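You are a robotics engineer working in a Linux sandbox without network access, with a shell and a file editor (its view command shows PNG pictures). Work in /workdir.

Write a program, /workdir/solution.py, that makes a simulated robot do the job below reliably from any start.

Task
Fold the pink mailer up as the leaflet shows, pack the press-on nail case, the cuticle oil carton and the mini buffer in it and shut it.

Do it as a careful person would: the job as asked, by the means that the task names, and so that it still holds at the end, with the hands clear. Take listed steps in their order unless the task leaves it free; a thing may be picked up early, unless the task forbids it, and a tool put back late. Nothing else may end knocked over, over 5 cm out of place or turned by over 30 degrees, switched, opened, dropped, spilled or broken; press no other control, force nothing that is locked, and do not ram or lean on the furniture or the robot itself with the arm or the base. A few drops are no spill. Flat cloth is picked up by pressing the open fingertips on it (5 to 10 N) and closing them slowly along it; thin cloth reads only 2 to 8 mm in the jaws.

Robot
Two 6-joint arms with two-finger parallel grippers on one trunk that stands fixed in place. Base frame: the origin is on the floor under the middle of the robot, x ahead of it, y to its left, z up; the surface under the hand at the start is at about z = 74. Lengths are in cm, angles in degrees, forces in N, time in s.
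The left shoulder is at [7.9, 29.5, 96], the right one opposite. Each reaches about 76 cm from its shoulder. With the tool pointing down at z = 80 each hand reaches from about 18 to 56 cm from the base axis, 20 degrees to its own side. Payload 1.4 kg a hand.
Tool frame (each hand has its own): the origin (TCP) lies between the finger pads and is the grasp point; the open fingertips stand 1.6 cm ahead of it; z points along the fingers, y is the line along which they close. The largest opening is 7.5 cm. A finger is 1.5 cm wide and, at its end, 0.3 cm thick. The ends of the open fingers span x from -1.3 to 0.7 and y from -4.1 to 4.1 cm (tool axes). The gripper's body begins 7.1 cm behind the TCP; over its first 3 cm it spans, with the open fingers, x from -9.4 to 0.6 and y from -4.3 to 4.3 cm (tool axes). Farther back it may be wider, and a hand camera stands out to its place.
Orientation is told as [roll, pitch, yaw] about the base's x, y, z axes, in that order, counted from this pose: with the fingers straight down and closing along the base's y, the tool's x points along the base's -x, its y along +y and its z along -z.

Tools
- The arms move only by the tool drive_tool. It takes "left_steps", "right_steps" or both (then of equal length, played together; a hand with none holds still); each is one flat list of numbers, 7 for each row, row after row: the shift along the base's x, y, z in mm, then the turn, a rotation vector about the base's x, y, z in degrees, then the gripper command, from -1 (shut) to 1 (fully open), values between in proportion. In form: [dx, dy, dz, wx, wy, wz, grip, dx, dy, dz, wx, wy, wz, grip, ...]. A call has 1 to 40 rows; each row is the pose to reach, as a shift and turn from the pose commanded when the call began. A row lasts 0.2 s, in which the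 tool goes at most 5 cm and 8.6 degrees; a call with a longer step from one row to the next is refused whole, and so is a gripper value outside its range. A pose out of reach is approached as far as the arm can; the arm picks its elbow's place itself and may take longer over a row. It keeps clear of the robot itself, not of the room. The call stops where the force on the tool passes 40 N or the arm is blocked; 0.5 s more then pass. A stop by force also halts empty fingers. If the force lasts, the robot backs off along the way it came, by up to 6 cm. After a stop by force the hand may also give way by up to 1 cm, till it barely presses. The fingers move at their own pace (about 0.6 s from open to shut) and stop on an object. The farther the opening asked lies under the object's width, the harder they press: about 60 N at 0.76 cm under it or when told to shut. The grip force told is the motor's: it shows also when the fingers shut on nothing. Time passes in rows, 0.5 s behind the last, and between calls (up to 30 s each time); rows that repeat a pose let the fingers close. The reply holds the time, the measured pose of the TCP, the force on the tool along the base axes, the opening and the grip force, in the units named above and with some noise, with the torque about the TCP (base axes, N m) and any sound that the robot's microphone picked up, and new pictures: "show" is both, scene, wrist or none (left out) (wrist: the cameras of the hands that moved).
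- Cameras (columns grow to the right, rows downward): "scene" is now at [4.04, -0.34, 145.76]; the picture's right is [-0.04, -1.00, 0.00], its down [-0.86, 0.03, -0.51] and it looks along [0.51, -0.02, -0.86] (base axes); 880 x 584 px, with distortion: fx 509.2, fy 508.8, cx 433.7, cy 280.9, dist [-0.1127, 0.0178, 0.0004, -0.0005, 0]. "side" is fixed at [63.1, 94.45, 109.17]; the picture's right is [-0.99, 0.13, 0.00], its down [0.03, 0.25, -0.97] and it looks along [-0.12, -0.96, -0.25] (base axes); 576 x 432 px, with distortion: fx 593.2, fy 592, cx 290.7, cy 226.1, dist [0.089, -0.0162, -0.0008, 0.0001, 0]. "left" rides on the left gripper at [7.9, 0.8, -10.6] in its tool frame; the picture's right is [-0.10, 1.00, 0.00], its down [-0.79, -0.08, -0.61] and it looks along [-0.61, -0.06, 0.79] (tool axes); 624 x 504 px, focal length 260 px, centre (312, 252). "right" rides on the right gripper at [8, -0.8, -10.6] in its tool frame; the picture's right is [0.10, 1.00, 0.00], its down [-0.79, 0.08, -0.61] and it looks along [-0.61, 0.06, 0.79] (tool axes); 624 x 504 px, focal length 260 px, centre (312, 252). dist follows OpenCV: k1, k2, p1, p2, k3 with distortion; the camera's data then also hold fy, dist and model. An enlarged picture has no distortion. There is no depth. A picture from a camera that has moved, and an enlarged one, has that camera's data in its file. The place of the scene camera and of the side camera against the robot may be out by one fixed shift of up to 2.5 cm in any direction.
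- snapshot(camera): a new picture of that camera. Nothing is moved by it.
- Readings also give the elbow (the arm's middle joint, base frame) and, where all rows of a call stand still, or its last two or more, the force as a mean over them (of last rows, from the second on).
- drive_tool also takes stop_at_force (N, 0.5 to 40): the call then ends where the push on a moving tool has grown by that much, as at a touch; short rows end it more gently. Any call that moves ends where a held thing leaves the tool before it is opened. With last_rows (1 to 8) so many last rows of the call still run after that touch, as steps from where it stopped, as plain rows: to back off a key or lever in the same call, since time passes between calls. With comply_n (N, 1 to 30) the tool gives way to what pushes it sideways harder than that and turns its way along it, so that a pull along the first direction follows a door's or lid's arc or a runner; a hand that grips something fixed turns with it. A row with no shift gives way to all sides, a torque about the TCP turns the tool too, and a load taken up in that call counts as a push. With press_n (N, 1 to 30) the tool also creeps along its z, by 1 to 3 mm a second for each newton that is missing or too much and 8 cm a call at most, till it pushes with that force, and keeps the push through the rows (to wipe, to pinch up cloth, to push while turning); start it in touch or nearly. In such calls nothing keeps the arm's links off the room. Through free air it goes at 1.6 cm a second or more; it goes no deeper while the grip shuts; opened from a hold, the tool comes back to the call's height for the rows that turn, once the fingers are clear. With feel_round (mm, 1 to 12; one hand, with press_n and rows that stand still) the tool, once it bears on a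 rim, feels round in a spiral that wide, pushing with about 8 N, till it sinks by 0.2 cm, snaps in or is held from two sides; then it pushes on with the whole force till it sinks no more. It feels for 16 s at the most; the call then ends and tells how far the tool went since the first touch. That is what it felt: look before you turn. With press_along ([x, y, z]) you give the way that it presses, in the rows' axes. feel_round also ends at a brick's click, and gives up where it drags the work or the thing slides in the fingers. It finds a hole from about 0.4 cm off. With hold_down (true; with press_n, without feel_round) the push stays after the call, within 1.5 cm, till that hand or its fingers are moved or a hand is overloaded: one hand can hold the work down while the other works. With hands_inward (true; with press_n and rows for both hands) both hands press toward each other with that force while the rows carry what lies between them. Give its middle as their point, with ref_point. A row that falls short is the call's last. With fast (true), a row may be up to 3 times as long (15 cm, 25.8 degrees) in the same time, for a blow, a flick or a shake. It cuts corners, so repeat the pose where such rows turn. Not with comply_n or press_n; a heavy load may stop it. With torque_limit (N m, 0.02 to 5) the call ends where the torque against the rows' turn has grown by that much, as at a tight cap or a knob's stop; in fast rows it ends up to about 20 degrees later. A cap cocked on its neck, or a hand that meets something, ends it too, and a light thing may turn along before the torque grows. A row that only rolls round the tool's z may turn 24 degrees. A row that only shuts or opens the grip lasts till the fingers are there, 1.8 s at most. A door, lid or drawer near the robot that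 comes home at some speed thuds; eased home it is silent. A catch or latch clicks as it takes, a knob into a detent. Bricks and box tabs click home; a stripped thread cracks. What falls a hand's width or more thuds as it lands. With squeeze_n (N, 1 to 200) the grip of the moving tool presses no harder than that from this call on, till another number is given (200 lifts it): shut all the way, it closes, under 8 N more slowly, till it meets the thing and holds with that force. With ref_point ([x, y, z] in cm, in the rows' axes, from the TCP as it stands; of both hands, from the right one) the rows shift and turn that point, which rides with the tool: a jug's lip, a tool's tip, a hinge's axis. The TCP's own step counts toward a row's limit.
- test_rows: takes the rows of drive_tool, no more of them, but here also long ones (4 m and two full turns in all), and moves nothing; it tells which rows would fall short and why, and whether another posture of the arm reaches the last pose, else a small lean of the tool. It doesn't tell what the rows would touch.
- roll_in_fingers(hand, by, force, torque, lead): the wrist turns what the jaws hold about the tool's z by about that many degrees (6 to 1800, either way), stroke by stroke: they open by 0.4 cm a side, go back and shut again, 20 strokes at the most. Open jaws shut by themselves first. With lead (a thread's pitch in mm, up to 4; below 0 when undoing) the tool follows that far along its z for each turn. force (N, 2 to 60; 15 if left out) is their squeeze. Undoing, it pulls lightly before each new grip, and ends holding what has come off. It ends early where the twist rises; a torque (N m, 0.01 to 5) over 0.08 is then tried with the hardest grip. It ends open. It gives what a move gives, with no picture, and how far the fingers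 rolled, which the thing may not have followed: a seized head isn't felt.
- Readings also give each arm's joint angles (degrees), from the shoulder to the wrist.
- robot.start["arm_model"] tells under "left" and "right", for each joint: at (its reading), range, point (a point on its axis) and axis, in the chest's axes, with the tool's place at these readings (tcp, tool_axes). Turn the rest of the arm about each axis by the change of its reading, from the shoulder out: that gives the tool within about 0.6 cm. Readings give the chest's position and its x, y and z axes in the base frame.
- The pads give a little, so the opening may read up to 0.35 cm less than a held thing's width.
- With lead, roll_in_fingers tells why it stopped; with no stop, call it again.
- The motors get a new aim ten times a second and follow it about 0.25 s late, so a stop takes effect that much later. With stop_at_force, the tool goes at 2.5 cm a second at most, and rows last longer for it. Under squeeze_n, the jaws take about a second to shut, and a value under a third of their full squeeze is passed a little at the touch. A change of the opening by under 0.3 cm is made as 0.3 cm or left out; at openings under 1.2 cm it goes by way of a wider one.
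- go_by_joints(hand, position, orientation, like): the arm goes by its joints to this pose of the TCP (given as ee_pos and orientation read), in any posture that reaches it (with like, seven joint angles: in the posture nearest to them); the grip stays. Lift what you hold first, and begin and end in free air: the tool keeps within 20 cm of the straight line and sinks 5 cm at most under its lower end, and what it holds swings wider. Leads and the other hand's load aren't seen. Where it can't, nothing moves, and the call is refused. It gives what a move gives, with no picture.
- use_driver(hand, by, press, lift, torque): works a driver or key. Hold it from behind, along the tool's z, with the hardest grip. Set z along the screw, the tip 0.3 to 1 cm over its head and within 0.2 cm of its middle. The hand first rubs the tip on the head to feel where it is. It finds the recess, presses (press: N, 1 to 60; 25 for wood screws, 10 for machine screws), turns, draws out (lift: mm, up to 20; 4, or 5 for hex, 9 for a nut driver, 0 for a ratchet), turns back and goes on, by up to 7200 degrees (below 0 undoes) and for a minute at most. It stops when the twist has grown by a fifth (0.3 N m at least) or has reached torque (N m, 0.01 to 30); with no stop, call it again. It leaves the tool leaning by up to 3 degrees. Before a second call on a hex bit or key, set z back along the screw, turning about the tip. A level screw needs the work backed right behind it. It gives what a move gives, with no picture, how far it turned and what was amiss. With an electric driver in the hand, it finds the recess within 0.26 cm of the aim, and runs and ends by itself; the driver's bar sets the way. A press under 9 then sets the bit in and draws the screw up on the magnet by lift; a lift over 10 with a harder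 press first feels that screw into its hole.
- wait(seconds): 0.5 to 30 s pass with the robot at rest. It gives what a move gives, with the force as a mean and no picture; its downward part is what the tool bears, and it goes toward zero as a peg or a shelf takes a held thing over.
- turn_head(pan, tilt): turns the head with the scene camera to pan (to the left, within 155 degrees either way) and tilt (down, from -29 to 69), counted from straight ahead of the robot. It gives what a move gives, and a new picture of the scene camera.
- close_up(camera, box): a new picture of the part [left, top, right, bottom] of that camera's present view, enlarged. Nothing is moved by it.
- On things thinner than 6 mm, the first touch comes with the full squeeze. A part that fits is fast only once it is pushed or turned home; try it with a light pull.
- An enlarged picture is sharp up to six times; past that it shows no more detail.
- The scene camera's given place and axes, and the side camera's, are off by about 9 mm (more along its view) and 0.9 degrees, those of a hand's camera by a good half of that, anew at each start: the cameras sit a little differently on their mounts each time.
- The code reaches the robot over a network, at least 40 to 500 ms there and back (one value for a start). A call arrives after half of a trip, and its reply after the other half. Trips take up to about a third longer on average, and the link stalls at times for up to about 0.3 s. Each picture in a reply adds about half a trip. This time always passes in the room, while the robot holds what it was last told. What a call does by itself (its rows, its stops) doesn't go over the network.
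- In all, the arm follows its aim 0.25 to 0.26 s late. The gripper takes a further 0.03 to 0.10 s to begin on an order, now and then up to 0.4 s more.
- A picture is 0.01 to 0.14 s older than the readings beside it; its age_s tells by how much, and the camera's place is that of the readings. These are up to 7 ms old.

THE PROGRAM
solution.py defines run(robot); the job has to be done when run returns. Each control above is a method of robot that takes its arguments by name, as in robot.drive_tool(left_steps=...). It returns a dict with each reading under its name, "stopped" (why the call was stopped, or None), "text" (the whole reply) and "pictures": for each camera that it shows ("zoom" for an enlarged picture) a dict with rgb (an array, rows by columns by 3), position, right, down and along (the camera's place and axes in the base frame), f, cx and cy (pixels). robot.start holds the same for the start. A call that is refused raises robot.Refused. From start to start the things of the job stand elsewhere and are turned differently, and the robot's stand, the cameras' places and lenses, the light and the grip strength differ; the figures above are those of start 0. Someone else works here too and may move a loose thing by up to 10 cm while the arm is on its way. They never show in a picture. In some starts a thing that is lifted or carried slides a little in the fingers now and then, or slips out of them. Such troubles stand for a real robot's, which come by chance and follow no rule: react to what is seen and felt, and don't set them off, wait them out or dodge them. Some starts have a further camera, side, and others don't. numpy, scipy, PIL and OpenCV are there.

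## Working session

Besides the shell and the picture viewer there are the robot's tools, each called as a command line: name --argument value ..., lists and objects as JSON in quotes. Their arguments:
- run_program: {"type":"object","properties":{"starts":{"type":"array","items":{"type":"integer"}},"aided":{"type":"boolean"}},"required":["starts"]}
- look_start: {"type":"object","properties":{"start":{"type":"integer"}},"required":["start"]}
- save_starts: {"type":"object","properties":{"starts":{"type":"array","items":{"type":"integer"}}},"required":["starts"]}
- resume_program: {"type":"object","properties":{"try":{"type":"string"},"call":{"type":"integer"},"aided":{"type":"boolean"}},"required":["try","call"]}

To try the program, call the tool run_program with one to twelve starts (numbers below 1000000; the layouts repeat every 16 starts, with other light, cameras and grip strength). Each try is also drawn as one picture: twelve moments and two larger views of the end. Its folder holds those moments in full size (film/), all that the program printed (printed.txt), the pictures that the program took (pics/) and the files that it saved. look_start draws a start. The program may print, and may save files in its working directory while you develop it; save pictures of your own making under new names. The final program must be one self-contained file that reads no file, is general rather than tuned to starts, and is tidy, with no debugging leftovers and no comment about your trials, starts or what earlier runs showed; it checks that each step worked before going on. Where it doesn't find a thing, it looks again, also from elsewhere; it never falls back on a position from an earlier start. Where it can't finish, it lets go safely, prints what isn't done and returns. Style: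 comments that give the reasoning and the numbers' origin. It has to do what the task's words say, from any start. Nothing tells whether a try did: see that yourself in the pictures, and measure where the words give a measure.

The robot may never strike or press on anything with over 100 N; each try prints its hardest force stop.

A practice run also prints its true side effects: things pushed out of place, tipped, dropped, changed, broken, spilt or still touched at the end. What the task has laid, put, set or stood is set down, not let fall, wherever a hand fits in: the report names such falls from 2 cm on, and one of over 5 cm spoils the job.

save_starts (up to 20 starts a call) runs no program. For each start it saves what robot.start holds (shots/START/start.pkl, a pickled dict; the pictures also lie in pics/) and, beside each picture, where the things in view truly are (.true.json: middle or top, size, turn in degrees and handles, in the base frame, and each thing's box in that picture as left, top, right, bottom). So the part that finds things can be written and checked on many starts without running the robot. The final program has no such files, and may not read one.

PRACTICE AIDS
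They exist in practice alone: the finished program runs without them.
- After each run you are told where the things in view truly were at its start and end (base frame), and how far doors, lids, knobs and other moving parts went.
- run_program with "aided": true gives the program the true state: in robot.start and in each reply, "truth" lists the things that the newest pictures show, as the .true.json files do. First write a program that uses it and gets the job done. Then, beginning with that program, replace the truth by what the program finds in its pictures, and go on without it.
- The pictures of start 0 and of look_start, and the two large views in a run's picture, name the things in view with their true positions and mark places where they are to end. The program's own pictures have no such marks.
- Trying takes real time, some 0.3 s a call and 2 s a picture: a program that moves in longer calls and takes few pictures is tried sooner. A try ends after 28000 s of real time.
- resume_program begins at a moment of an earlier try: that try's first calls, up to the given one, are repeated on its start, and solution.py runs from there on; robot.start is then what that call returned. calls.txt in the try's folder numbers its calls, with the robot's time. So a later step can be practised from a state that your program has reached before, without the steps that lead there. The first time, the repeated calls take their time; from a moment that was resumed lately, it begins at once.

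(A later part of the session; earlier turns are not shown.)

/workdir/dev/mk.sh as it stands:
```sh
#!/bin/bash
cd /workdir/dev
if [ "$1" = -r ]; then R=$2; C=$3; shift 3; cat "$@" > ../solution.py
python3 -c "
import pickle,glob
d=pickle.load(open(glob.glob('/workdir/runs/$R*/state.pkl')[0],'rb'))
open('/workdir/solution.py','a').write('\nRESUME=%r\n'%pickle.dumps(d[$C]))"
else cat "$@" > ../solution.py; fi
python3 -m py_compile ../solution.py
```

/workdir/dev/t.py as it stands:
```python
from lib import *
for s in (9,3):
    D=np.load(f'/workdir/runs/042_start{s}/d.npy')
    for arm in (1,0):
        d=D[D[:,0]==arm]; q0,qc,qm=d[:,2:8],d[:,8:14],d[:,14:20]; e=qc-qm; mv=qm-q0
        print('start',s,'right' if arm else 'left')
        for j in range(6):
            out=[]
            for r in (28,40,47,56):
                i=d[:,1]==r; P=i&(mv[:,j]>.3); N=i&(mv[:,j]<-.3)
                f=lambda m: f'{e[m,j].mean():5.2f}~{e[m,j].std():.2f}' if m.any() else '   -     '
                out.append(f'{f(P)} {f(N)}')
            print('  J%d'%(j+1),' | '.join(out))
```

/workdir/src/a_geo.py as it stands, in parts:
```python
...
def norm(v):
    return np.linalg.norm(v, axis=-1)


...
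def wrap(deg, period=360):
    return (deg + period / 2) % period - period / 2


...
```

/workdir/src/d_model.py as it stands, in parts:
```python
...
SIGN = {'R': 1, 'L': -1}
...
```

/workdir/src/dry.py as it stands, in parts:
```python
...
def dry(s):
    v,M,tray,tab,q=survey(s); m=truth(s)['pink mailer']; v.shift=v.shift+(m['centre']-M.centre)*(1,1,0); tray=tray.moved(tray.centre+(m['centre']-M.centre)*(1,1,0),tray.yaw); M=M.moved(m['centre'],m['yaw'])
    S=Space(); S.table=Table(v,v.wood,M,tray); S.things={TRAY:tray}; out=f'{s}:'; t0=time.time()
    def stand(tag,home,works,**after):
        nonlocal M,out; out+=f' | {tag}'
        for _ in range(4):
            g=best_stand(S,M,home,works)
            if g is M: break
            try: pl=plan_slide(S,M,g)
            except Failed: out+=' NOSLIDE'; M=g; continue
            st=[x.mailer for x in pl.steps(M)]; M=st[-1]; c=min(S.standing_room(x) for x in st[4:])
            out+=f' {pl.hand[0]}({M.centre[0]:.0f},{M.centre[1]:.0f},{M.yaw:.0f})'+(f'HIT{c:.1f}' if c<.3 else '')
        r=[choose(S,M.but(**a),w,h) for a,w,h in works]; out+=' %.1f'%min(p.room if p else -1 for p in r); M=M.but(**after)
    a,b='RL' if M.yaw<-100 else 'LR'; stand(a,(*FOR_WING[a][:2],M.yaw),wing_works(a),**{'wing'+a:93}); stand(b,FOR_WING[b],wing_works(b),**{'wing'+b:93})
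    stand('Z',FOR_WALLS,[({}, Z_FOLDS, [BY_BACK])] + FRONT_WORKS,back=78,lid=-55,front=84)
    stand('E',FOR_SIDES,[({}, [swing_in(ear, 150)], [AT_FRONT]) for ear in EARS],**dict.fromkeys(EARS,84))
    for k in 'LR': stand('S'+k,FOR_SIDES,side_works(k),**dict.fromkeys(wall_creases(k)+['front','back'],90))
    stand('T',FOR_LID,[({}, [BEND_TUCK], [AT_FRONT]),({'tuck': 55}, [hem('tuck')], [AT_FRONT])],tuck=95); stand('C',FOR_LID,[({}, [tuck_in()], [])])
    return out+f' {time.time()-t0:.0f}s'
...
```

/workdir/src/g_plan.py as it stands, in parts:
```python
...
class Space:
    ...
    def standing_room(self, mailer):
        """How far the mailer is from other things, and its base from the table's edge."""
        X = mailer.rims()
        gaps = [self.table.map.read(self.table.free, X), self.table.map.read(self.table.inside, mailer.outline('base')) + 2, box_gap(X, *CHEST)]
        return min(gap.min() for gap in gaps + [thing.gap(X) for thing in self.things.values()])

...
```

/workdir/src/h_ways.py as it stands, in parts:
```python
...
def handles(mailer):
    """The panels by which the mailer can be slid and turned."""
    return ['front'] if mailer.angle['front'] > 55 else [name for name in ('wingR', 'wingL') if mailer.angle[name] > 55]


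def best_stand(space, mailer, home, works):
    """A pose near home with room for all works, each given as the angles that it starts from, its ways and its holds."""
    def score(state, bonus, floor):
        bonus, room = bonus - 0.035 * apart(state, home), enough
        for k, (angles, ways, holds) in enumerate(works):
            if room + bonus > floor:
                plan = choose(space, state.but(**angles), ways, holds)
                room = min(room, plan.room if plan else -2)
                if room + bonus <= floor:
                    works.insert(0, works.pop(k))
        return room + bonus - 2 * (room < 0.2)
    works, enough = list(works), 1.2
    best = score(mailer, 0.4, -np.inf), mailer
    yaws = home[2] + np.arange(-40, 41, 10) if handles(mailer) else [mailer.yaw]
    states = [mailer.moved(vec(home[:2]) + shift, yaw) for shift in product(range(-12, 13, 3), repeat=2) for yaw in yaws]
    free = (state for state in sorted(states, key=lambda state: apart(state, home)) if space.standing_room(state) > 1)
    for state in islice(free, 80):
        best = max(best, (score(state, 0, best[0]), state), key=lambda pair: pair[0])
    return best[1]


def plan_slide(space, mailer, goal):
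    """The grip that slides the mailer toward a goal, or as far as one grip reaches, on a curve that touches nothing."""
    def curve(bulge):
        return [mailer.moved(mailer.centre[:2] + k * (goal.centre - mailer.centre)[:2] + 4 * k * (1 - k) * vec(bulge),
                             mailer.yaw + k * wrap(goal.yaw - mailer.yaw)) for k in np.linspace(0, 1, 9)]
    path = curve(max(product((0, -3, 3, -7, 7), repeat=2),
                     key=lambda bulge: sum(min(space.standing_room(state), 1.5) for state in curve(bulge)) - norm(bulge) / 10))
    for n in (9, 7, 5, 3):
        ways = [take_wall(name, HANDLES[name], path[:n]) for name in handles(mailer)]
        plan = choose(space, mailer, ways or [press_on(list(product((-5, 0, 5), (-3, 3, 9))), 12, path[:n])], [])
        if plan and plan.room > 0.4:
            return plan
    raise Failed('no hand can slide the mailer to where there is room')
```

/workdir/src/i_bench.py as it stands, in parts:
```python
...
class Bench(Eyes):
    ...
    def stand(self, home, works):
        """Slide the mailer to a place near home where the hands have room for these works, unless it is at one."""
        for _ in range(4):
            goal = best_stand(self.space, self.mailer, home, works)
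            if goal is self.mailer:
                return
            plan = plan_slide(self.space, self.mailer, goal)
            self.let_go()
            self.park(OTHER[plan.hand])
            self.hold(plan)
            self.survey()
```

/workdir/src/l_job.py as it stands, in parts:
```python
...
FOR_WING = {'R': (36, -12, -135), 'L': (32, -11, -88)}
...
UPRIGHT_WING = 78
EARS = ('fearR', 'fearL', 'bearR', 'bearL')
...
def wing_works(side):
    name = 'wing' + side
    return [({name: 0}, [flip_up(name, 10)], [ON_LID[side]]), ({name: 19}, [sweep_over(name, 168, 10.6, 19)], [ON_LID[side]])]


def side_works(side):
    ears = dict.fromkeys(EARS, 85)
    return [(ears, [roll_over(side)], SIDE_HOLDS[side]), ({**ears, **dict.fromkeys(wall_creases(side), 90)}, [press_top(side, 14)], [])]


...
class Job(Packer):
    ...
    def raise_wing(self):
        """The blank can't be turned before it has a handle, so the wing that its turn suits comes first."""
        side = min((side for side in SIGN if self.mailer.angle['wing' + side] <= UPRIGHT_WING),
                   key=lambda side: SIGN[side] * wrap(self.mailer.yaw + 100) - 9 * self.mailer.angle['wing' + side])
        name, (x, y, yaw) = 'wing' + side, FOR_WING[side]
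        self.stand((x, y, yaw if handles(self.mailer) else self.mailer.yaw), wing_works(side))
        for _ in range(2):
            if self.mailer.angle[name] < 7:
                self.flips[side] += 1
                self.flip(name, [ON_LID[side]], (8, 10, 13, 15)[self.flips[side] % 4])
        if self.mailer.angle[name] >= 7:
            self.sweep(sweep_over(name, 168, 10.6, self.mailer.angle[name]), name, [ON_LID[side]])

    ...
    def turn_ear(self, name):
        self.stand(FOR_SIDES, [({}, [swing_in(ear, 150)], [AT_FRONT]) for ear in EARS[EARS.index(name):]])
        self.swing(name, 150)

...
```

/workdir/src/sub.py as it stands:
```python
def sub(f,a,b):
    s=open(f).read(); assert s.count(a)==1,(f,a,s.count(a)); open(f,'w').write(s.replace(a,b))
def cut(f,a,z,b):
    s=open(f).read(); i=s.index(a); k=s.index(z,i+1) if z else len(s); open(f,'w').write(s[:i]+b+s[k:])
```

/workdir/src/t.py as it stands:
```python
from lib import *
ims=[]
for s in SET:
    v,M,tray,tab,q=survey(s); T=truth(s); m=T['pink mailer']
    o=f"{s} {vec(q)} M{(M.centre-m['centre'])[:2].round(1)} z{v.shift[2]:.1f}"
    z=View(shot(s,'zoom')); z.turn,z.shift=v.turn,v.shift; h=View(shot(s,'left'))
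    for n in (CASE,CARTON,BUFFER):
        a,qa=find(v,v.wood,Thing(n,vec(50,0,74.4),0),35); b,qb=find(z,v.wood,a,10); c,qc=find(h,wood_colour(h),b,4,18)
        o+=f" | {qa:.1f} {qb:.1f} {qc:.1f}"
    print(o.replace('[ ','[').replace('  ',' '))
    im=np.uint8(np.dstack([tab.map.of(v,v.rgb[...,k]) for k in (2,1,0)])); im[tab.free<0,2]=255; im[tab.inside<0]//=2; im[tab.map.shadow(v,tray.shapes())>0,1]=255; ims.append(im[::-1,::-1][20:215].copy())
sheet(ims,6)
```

```bash
cd /workdir/src; python3 - <<'E'
from sub import *
f='h_ways.py'
sub(f,"works, enough = list(works), 1.2","works, enough = list(works), 0.9")
sub(f,"    return best[1]\n\n\ndef plan_slide","    return best\n\n\ndef plan_slide")
sub(f,"A pose near home with room for all works, each given as the angles that it starts from, its ways and its holds.","A score and a pose near home with room for all works; each is the angles that it starts from, its ways and its holds.")
cut(f,"    def curve(bulge):","    for n in (9",'''    def curve(x, y, hurry):
        k = np.linspace(0, 1, 9)
        bulge, turn = 4 * k * (1 - k), wrap(goal.yaw - mailer.yaw)
        return list(map(mailer.moved, mailer.centre + np.outer(k, goal.centre - mailer.centre) + np.outer(bulge, (x, y, 0)), mailer.yaw + (k + hurry * bulge) * turn))

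    def merit(shape):
        return sum(min(space.standing_room(state), 1.5) for state in curve(*shape)[1:-1]) - norm(shape) / 10
    path = curve(*max(product((0, -3, 3, -7, 7), (0, -3, 3, -7, 7), (0, -.25, .25)), key=merit))
''')
sub('i_bench.py',"goal = best_stand(self.space, self.mailer, home, works)","goal = best_stand(self.space, self.mailer, home, works)[1]")
f='l_job.py'
cut(f,'''        """The blank can't be turned''',"        for _ in range(2):",'''        """The blank can't be turned before it has a handle, so the wing that has more room comes first."""
        def task(side):
            return (*FOR_WING[side][:2], FOR_WING[side][2] if handles(self.mailer) else self.mailer.yaw), wing_works(side)
        sides = [side for side in SIGN if self.mailer.angle['wing' + side] <= UPRIGHT_WING]
        side = sides[0] if len(sides) == 1 else max(sides, key=lambda side: best_stand(self.space, self.mailer, *task(side))[0] + 0.2 * (side == 'L'))
        name = 'wing' + side
        self.stand(*task(side))
''')
sub(f,"for ear in EARS[EARS.index(name):]])","for ear in EARS[EARS.index(name):]] + side_works('L')[:name == EARS[0]])")
sub('dry.py',"g=best_stand(S,M,home,works)","g=best_stand(S,M,home,works)[1]")
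sub('dry.py',"if M.yaw<-100 else","if best_stand(S,M,(*FOR_WING['R'][:2],M.yaw),wing_works('R'))[0]>best_stand(S,M,(*FOR_WING['L'][:2],M.yaw),wing_works('L'))[0]+.2 else")
sub('dry.py',"for ear in EARS],","for ear in EARS]+side_works('L')[:1],")
E
OMP_NUM_THREADS=1 python3 dry.py; OMP_NUM_THREADS=1 python3 t.py >/dev/null
```

```text
0: | R 2.4 | L r(32,-11,-88) 1.5 | Z r(36,-12,-135) 0.9 | E l(38,-14,-100) 1.6 | SL 1.6 | SR 1.1 | T r(37,-7,-168) 1.2 | C 2.5 26s
1: | R 0.8 | L r(29,-20,-78) 1.2 | Z r(33,-18,-145) 0.9 | E l(38,-11,-90) 0.9 | SL 0.9 | SR 1.1 | T r(37,-7,-158) 1.2 | C 2.5 35s
2: | L r(32,-14,-71) 2.5 | R r(36,-12,-135) 2.5 | Z 0.9 | E l(35,-14,-100) 1.6 | SL 1.6 | SR l(38,-14,-90) 1.1 | T r(37,-7,-158) 1.2 | C 2.5 26s
3: | R r(36,-15,-127) 2.5 | L r(32,-11,-88) 1.5 | Z r(36,-12,-145) 0.9 | E l(35,-11,-90) 1.1 | SL 1.1 | SR 1.1 | T r(37,-7,-158) 1.2 | C 2.5 28s
4: | R r(33,-18,-82) 2.5 | L r(29,-23,-68) 2.1 | Z r(36,-18,-135) 0.9 | E r(41,-20,-70) 0.7 | SL 1.1 | SR 1.0 | T r(37,-10,-168) 1.2 | C 2.5 43s
5: | L l(26,-8,-106) 1.0 | R 2.5 | Z r(30,-12,-125) 0.9 | E l(35,-11,-90) 1.1 | SL 1.1 | SR l(38,-8,-100) 1.0 | T r(37,-7,-168) 1.2 | C 1.3 35s
6: | R r(36,-12,-118) 2.5 | L r(29,-20,-78) 1.2 | Z r(36,-15,-145) 0.9 | E l(38,-14,-100) 1.2 | SL 1.2 | SR 1.1 | T r(37,-7,-158) 1.2 | C 2.5 38s
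7: | L r(35,-23,-64) 1.8 | R r(36,-18,-155) 1.1 | Z 0.7 | E r(35,-23,-100) 1.3 | SL 1.6 | SR r(38,-14,-90) 1.1 | T r(37,-10,-158) 1.2 | C 2.5 35s
8: | R r(27,-12,-107) 2.5 | L r(29,-20,-78) 1.2 | Z r(36,-18,-175) 1.2 | E r(35,-14,-100) 1.6 | SL 1.6 | SR l(38,-14,-100) 1.1 | T r(37,-7,-158) 1.2 | C 2.5 55s
11: | R -0.4 | L r(29,-14,-88) 2.3 | Z r(33,-9,-125) 0.8 | E l(38,-14,-100) 1.3 | SL 1.6 | SR l(41,-11,-110) 0.4 | T r(34,-7,-168) 1.2 | C 1.9 36s
12: | R 0.6 | L r(32,-11,-88) 1.5 | Z r(36,-12,-135) 0.9 | E l(38,-14,-100) 1.6 | SL 1.6 | SR 1.1 | T r(37,-7,-158) 1.2 | C 2.5 28s
14: | R 2.5 | L r(29,-17,-78) 2.5 | Z r(36,-15,-145) 0.9 | E l(41,-17,-110) 1.4 | SL 1.6 | SR 1.1 | T r(37,-7,-158) 1.2 | C 2.5 31s
```

View /workdir/v/m.png

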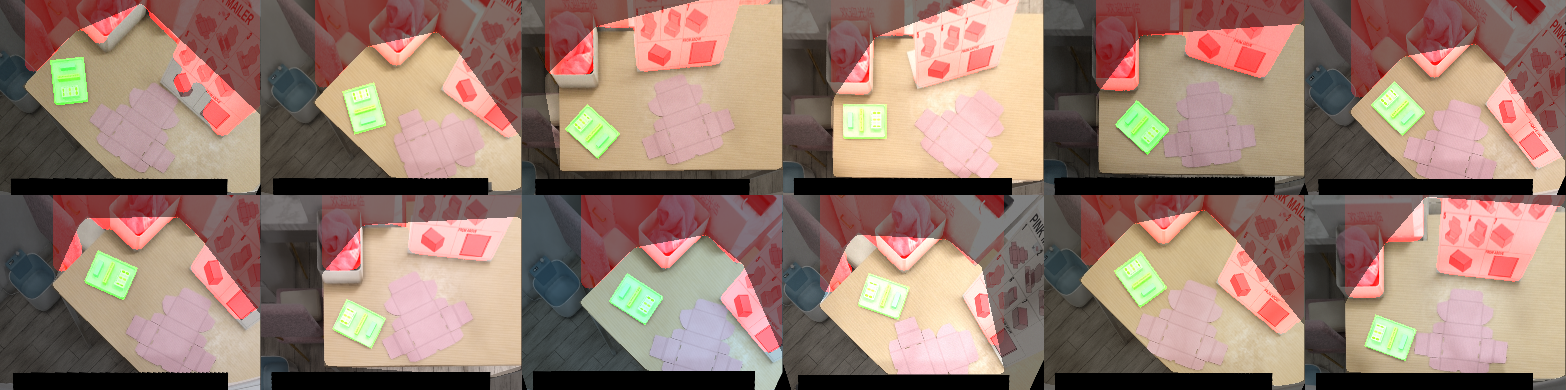

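```bash
cd /workdir/src; wc -l *.py; cat mk.sh; cat a_geo.py b_arm.py c_rig.py
```

```text
    91 a_geo.py
   105 b_arm.py
   150 c_rig.py
   131 d_model.py
    24 dry.py
   196 e_see.py
   141 f_find.py
    13 fmap.py
   173 g_plan.py
   362 h_ways.py
   247 i_bench.py
   195 j_fold.py
   130 k_pack.py
   148 l_job.py
    41 lib.py
     4 sub.py
    12 t.py
    11 x1.py
    13 x2.py
    81 z_debug.py
  2268 total
#!/bin/bash
# mk.sh [-r RUN CALL] extra files...   (core files a_..p_ are always included)
cd /workdir/src
R=; if [ "$1" = -r ]; then R=$2; C=$3; shift 3; fi
cat [a-p]_*.py "$@" > ../solution.py
[ -n "$R" ] && python3 -c "
import pickle,glob
d=pickle.load(open(glob.glob('/workdir/runs/$R*/state.pkl')[0],'rb'))
open('/workdir/solution.py','a').write('\nRESUME=%r\n'%d[$C])"
python3 -m py_compile ../solution.py
from collections import namedtuple
from functools import partial
from itertools import islice, product

import cv2
import numpy as np
from scipy.optimize import least_squares
from scipy.spatial.transform import Rotation

# ---------------------------------------------------------------- geometry (cm, degrees, N)

TABLE = 74.0
UP, ZERO = np.array([0.0, 0.0, 1.0]), np.zeros(3)
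HANDS = ('left', 'right')
OTHER = {'left': 'right', 'right': 'left'}


def vec(*a):
    return np.array(a[0] if len(a) == 1 else a, float)


def norm(v):
    return np.linalg.norm(v, axis=-1)


def unit(v):
    return vec(v) / (norm(v)[..., None] + 1e-12)


def dot(a, b):
    return (a * b).sum(-1)


def cos(deg):
    return np.cos(np.radians(deg))


def sin(deg):
    return np.sin(np.radians(deg))


def atan2(y, x):
    return np.degrees(np.arctan2(y, x))


def wrap(deg, period=360):
    return (deg + period / 2) % period - period / 2


def spin(w):
    """The rotation matrix of a rotation vector."""
    return Rotation.from_rotvec(w, degrees=True).as_matrix()


def rot(axis, deg):
    return spin(unit(axis) * deg)


def rotvec(R):
    return Rotation.from_matrix(R).as_rotvec(degrees=True)


def axes(z, x):
    """Tool axes with the fingers along z and the camera's side as near to x as can be."""
    z = unit(z)
    x = unit(x - z * dot(x, z)[..., None])
    return np.stack([x, np.cross(z, x), z], -1)


def box_gap(X, low, high):
    """How far points lie outside a box (below 0: inside)."""
    off = np.maximum(low - X, X - high)
    return norm(np.maximum(off, 0)) + np.minimum(off.max(-1), 0)


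def project(cam, P):
    P = np.atleast_2d(P) - cam['position']
    depth = P @ cam['along']
    x, y = P @ cam['right'] / depth, P @ cam['down'] / depth
    if 'dist' in cam:
        k1, k2, p1, p2, k3 = cam['dist']
        r = x * x + y * y
        k = 1 + k1 * r + k2 * r * r + k3 * r ** 3
        x, y = x * k + 2 * p1 * x * y + p2 * (r + 2 * x * x), y * k + p1 * (r + 2 * y * y) + 2 * p2 * x * y
    return np.stack([cam['f'] * x + cam['cx'], cam.get('fy', cam['f']) * y + cam['cy']], -1)


class Failed(Exception):
    """A step did not work; the text says which."""


# ---------------------------------------------------------------- the arms

# Link lengths and joint ranges as robot.start['arm_model'] gives them; the left arm mirrors the right.
MIRROR = {'right': 1, 'left': -1}
FOOT = {'right': vec(6, -30, 96), 'left': vec(6, 30, 96)}
UPPER_ARM, FOREARM, FOREARM_BEND, WRIST = 26.4, 25.22, 13.76, 7.39
TCP_FROM_WRIST = vec(4.39, 0, 16.63)
RANGES = vec([(-148, 173), (-88, 118), (2, 175), (-88, 88), (2, 178), (-118, 118)])
STIFFNESS = vec(75, 75, 78, 12, 13, 12)  # N m a radian: the joints' torque over their lag while the hand presses
TIP = 1.6
WIDE = 7.5


def arm_plane(azimuth):
    """The way out from the shoulder, and the way across the arm's plane."""
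    out = np.stack([cos(azimuth), sin(azimuth), 0 * azimuth], -1)
    return out, np.cross(UP, out)


def dipped(out, deg):
    return out * cos(deg)[..., None] - UP * sin(deg)[..., None]


def ik(hand, P, R):
    """Joint angles for TCP poses, the degrees left to the nearest limit, and shoulder, elbow and wrist joints."""
    wrist = P - R @ TCP_FROM_WRIST
    azimuth = atan2(wrist[..., 1] - FOOT[hand][1], wrist[..., 0] - FOOT[hand][0])
    out, across = arm_plane(azimuth)
    x, z = R[..., 0], R[..., 2]
    pitch = atan2(-z[..., 2], dot(z, out))
    swing = np.degrees(np.arcsin(np.clip(dot(z, across), -1, 1)))
    shoulder, knuckle = FOOT[hand] + 2 * out, wrist - WRIST * dipped(out, pitch)
    span = norm(knuckle - shoulder)

    def angle_between(a, b, opposite):
        return np.degrees(np.arccos(np.clip((a * a + b * b - opposite ** 2) / (2 * a * b), -1, 1)))
    q2 = 90 - atan2((knuckle - shoulder)[..., 2], dot(knuckle - shoulder, out)) - angle_between(UPPER_ARM, span, FOREARM)
    q3 = 180 - angle_between(UPPER_ARM, FOREARM, span) + FOREARM_BEND
    x0, m = -dipped(out, pitch - 90), MIRROR[hand]
    q = np.stack([m * azimuth, q2, q3, pitch - q2 - q3 + 90, 90 - m * swing, m * atan2(dot(np.cross(x0, x), z), dot(x0, x))], -1)
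    # A straight elbow is a limit too: a centimetre of reach left counts as 8 degrees.
    margin = np.minimum(np.minimum(q - RANGES[:, 0], RANGES[:, 1] - q).min(-1), 8 * (UPPER_ARM + FOREARM - span))
    return q, margin, (shoulder, shoulder + UPPER_ARM * dipped(out, q2 - 90), knuckle, wrist)


def fk(hand, q):
    m = MIRROR[hand]
    out, across = arm_plane(m * q[..., 0])
    forearm = q[..., 1] + q[..., 2] - 90
    pitch, swing, roll = forearm + q[..., 3], (m * (90 - q[..., 4]))[..., None], m * q[..., 5:]
    wrist = (FOOT[hand] + 2 * out + UPPER_ARM * dipped(out, q[..., 1] - 90)
             + FOREARM * dipped(out, forearm - FOREARM_BEND) + WRIST * dipped(out, pitch))
    z, x0 = dipped(out, pitch) * cos(swing) + across * sin(swing), -dipped(out, pitch - 90)
    R = axes(z, x0 * cos(roll) + np.cross(z, x0) * sin(roll))
    return wrist + R @ TCP_FROM_WRIST, R


def give(hand, q, push):
    """By how many degrees the joints yield when the fingertips push with a force."""
    P, R = fk(hand, q[..., None, :] + 0.1 * np.eye(7, 6))
    tips = P + TIP * R[..., 2]
    levers = (tips[..., :6, :] - tips[..., 6:, :]) / 100 / np.radians(0.1)
    return np.degrees(dot(levers, push[..., None, :]) / STIFFNESS)


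def hand_balls():
    """Balls that fill a hand, as the pictures show it: x, y, z, radius, and the side to which each opens."""
    # A finger is a plate that widens at 45 degrees away from the camera, toward its 'heel', and thickens to 2.4 cm.
    # Along its rim the balls lie so close that no card fits between them.
    plate = [(.4, 1.4), (.35, .6), (.25, -.35), (.15, -1.45), (0, -2.9), (-.4, -4.9),
             (-.45, 1.4), (-.95, .85), (-1.5, .2), (-2.15, -.55), (-2.85, -1.35), (-3.55, -2.3), (-4.6, -3.5), (-6.4, -4.7), (-8.6, -5.4),
             (-1.7, -2.4), (-2.6, -4.4)]
    radii = np.interp([-z for _, z in plate], (-1.6, 1.2, 5.5), (.18, .38, 1.2))
    balls = [(x, s * r, z, r, s) for (x, z), r in zip(plate, radii) for s in (-1, 1)]
    fingers = len(balls)
    balls += [(x, y, -7.5, 1.4, 0) for x in (-.7, -3.3, -5.9, -8.5) for y in (-3, -1, 1, 3)]
    balls += [(-4.4, 0, z, 3, 0) for z in (-10.5, -13, -15.5, -18)]
    balls += [(8.5, 0, -12, 2.3, 0), (5, 0, -12.4, .9, 0), (3, 0, -12.4, .9, 0), (1, 0, -12.4, .9, 0)]
    return vec(balls), fingers


BALLS, FINGER_BALLS = hand_balls()


def body(hand, P, R, opening):
    """Middles and radii of balls that fill hand and arm, and the degrees left to the joints' limits."""
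    _, margin, (shoulder, elbow, knuckle, wrist) = ik(hand, P, R)
    local = BALLS[:, :3] + (np.asarray(opening)[..., None] * BALLS[:, 4] / 2)[..., None] * vec(0, 1, 0)
    back = unit(np.cross(wrist - knuckle, np.cross(UP, wrist - FOOT[hand])))
    arm = [wrist + 5.5 * back, knuckle + 4 * back] + [knuckle + (elbow - knuckle) * k for k in np.linspace(0, 1, 6)]
    arm.append((shoulder + elbow) / 2)
    X = np.concatenate([P[..., None, :] + local @ np.swapaxes(R, -1, -2), np.stack(arm, -2)], -2)
    return X, np.r_[BALLS[:, 3], 3.4, 3.4, 4.2, 4.2, 4.4, 4.6, 5, 5.5, 5.5], margin


def fingertip(R, opening, toward):
    """From the TCP to the end of the gripping face of the finger that is farther toward a direction."""
    return R[..., 2] * TIP + R[..., 1] * (np.sign(dot(R[..., 1], toward)) * opening / 2)[..., None]


def corner_drop(R):
    """How far the lower corner of a leaning finger's 1.2 cm wide end lies under its middle."""
    return 0.6 * np.abs(R[..., 2, 0])[..., None] * UP


# ---------------------------------------------------------------- moving

# Friction stops each joint this far short of its aim (read off aim and arrival in free moves, less a sixth).
SLACK = vec(0.28, 1.15, 0.85, 1.1, 1.0, 0.9)
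# A pose to reach (None keeps the last), the force of the fingertips there, and the mailer as it then is.
Step = namedtuple('Step', 'p R jaws push mailer', defaults=(None, None, None, ZERO, None))


def in_small_steps(steps):
    """The same path with a step about every millimetre."""
    path = [steps[0]]
    for a, b in zip(steps, steps[1:]):
        turn, n = rotvec(b.R @ a.R.T), int(10 * norm(b.p - a.p)) + 1
        path += [Step(a.p + k * (b.p - a.p), spin(k * turn) @ a.R, a.jaws + k * (b.jaws - a.jaws), a.push + k * (b.push - a.push), b.mailer)
                 for k in np.arange(1, n + 1) / n]
    return path


class Hand:
    """What is known of one hand. Poses are true ones: readings put right by what its camera last saw."""

    def __init__(self, name, reading):
        self.name = name
        self.shift, self.turn = np.zeros(3), np.eye(3)
        self.mounts, self.fixes = [], np.zeros((0, 6))
        self.read(reading)
        self.jaws = self.opening
        self.resume()

    def read(self, reading):
        turned = Rotation.from_euler('xyz', reading[self.name + '_orientation'], degrees=True).as_matrix()
        self.raw = vec(reading[self.name + '_ee_pos']), turned @ np.diag([-1.0, 1.0, -1.0])
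        self.opening = reading[self.name + '_opening']
        self.force = vec(reading[self.name + '_ft_force'])

    def resume(self):
        """After a stop the robot's aim is where the hand is."""
        self.joints, self.heading, self.push = ik(self.name, *self.raw)[0], np.zeros(6), ZERO

    @property
    def pose(self):
        return self.raw[0] + self.shift, self.turn @ self.raw[1]

    @property
    def aim(self):
        p, R = fk(self.name, self.joints)
        return p + self.shift, self.turn @ R

    def put_right(self, shift, turn):
        self.shift, self.turn = self.shift + shift, turn @ self.turn
        self.fixes = np.vstack([self.fixes, np.r_[self.shift, rotvec(self.turn) @ self.raw[1]]])

    def expect(self, R):
        """In a new posture the best guess is the mean of the errors so far; their turn rides with the tool."""
        mean = self.fixes.sum(0) / (len(self.fixes) + 0.3)
        self.shift, self.turn = mean[:3], spin(R @ mean[3:])

    def command(self, p, R, push):
        q = ik(self.name, p - self.shift, self.turn.T @ R)[0]
        self.heading = np.clip(self.heading + (q - self.joints) / 0.15, -1, 1)
        self.joints, self.push = q, push
        return self.commanded()

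    def commanded(self):
        """Each joint is led by its slack and by what it yields to the push, so that the hand keeps its pose."""
        return fk(self.name, self.joints + SLACK * self.heading + give(self.name, self.joints, self.push))


class Rig:
    """The robot's calls, and the newest readings."""

    def __init__(self, robot):
        self.robot = robot
        self.hands = {name: Hand(name, robot.start) for name in HANDS}
        self.clicks = 0

    def call(self, name, **args):
        try:
            reply = getattr(self.robot, name)(**args)
        except self.robot.Refused as refusal:
            for hand in self.hands.values():
                hand.resume()
            raise Failed(f'the robot refused a call: {refusal}') from refusal
        for hand in self.hands.values():
            if hand.name + '_ee_pos' in reply:
                hand.read(reply)
        self.clicks += sum(line.count('click') for line in reply['text'].splitlines() if 'heard' in line)
        return reply

    def picture(self, camera):
        return self.call('snapshot', camera=camera)['pictures'][camera]

    def move(self, name, steps, stride=2.5, rest=0, **options):
        """Drive through steps, by stride cm a row at most; 3.5 N of push count as a centimetre."""
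        hand = self.hands[name]
        rows = [(*hand.commanded(), 0)]
        for step in steps:
            (p, R), push = hand.aim, hand.push
            shift, turn = (ZERO if step.p is None else step.p - p), (ZERO if step.R is None else rotvec(step.R @ R.T))
            hand.jaws = hand.jaws if step.jaws is None else step.jaws
            n = int(max(norm(shift + (step.push - push) / 3.5) / stride, norm(turn) / 7) - 1e-3) + 1
            for k in np.arange(1, n + 1) / n:
                (a, Ra, _), (b, Rb) = rows[-1], hand.command(p + shift * k, spin(turn * k) @ R, push + (step.push - push) * k)
                w = rotvec(Rb @ Ra.T)
                parts = int(max(norm(b - a) / 4.9, norm(w) / 8.5)) + 1
                rows += [(a + (b - a) * j, spin(w * j) @ Ra, hand.jaws) for j in np.arange(1, parts + 1) / parts]
        rows += rows[-1:] * rest
        for first in range(0, len(rows) - 1, 40):
            p0, R0, _ = rows[first]
            numbers = [float(v) for p, R, jaws in rows[first + 1:first + 41]
                       for v in (*(10 * (p - p0)), *rotvec(R @ R0.T), np.clip(2 * jaws / WIDE - 1, -1, 1))]
            reply = self.call('drive_tool', **{name + '_steps': numbers}, **options)
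            if reply['stopped'] or 'out of reach' in reply['text']:
                hand.resume()
                raise Failed(f"the {name} hand stopped: {reply['stopped'] or 'out of reach'}")

    def go(self, name, p=None, R=None, jaws=None, push=ZERO, **options):
        self.move(name, [Step(p, R, jaws, push)], **options)

    def follow(self, name, steps, pace=1.3, most=4.5):
        """Work along a path against a load that is only roughly known. Gives the mailer as far as it was bent.

        The aim gains a pace with each call, but in the direction that the path has where the lagging hand truly is.
        """
        hand, path = self.hands[name], in_small_steps(steps)
        P = vec([step.p for step in path])
        along = np.r_[0, np.cumsum(norm(np.diff(P, axis=0)))]
        tangents, i, lag, aside = unit(np.gradient(P, axis=0)), 0, 0.0, np.zeros(3)
        while along[-1] - along[i] > 0.25 and lag < most:
            k = min(np.searchsorted(along, along[i] + pace), len(P) - 1)
            step = path[k]._replace(p=P[k] + lag * tangents[k] + aside, jaws=max(path[i].jaws, path[k].jaws))
            self.move(name, [step], stride=0.7)
            i += np.argmin(norm(P[i:k + 25] - hand.pose[0]))
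            lag += max(along[k] - along[i], 0.3) if k == len(P) - 1 else along[k] - along[i]
            aside += 0.6 * (P[i] - hand.pose[0])
            aside -= tangents[i] * (aside @ tangents[i])
            aside *= min(1, 2.5 / (norm(aside) + 1e-9))
        return path[i].mailer

    def settle(self, name, step, within=0.2, tries=2):
        """Add what the hand still lacks of a pose to its aim. More than friction explains is a touch, and is left."""
        hand = self.hands[name]
        for _ in range(tries):
            p, R = hand.pose
            error = rotvec(step.R @ R.T)
            if norm(step.p - p) > 1.3 or (norm(step.p - p) < within and norm(error) < 2.5):
                break
            self.go(name, hand.aim[0] + 0.9 * (step.p - p), spin(0.7 * error) @ hand.aim[1], push=hand.push)
```

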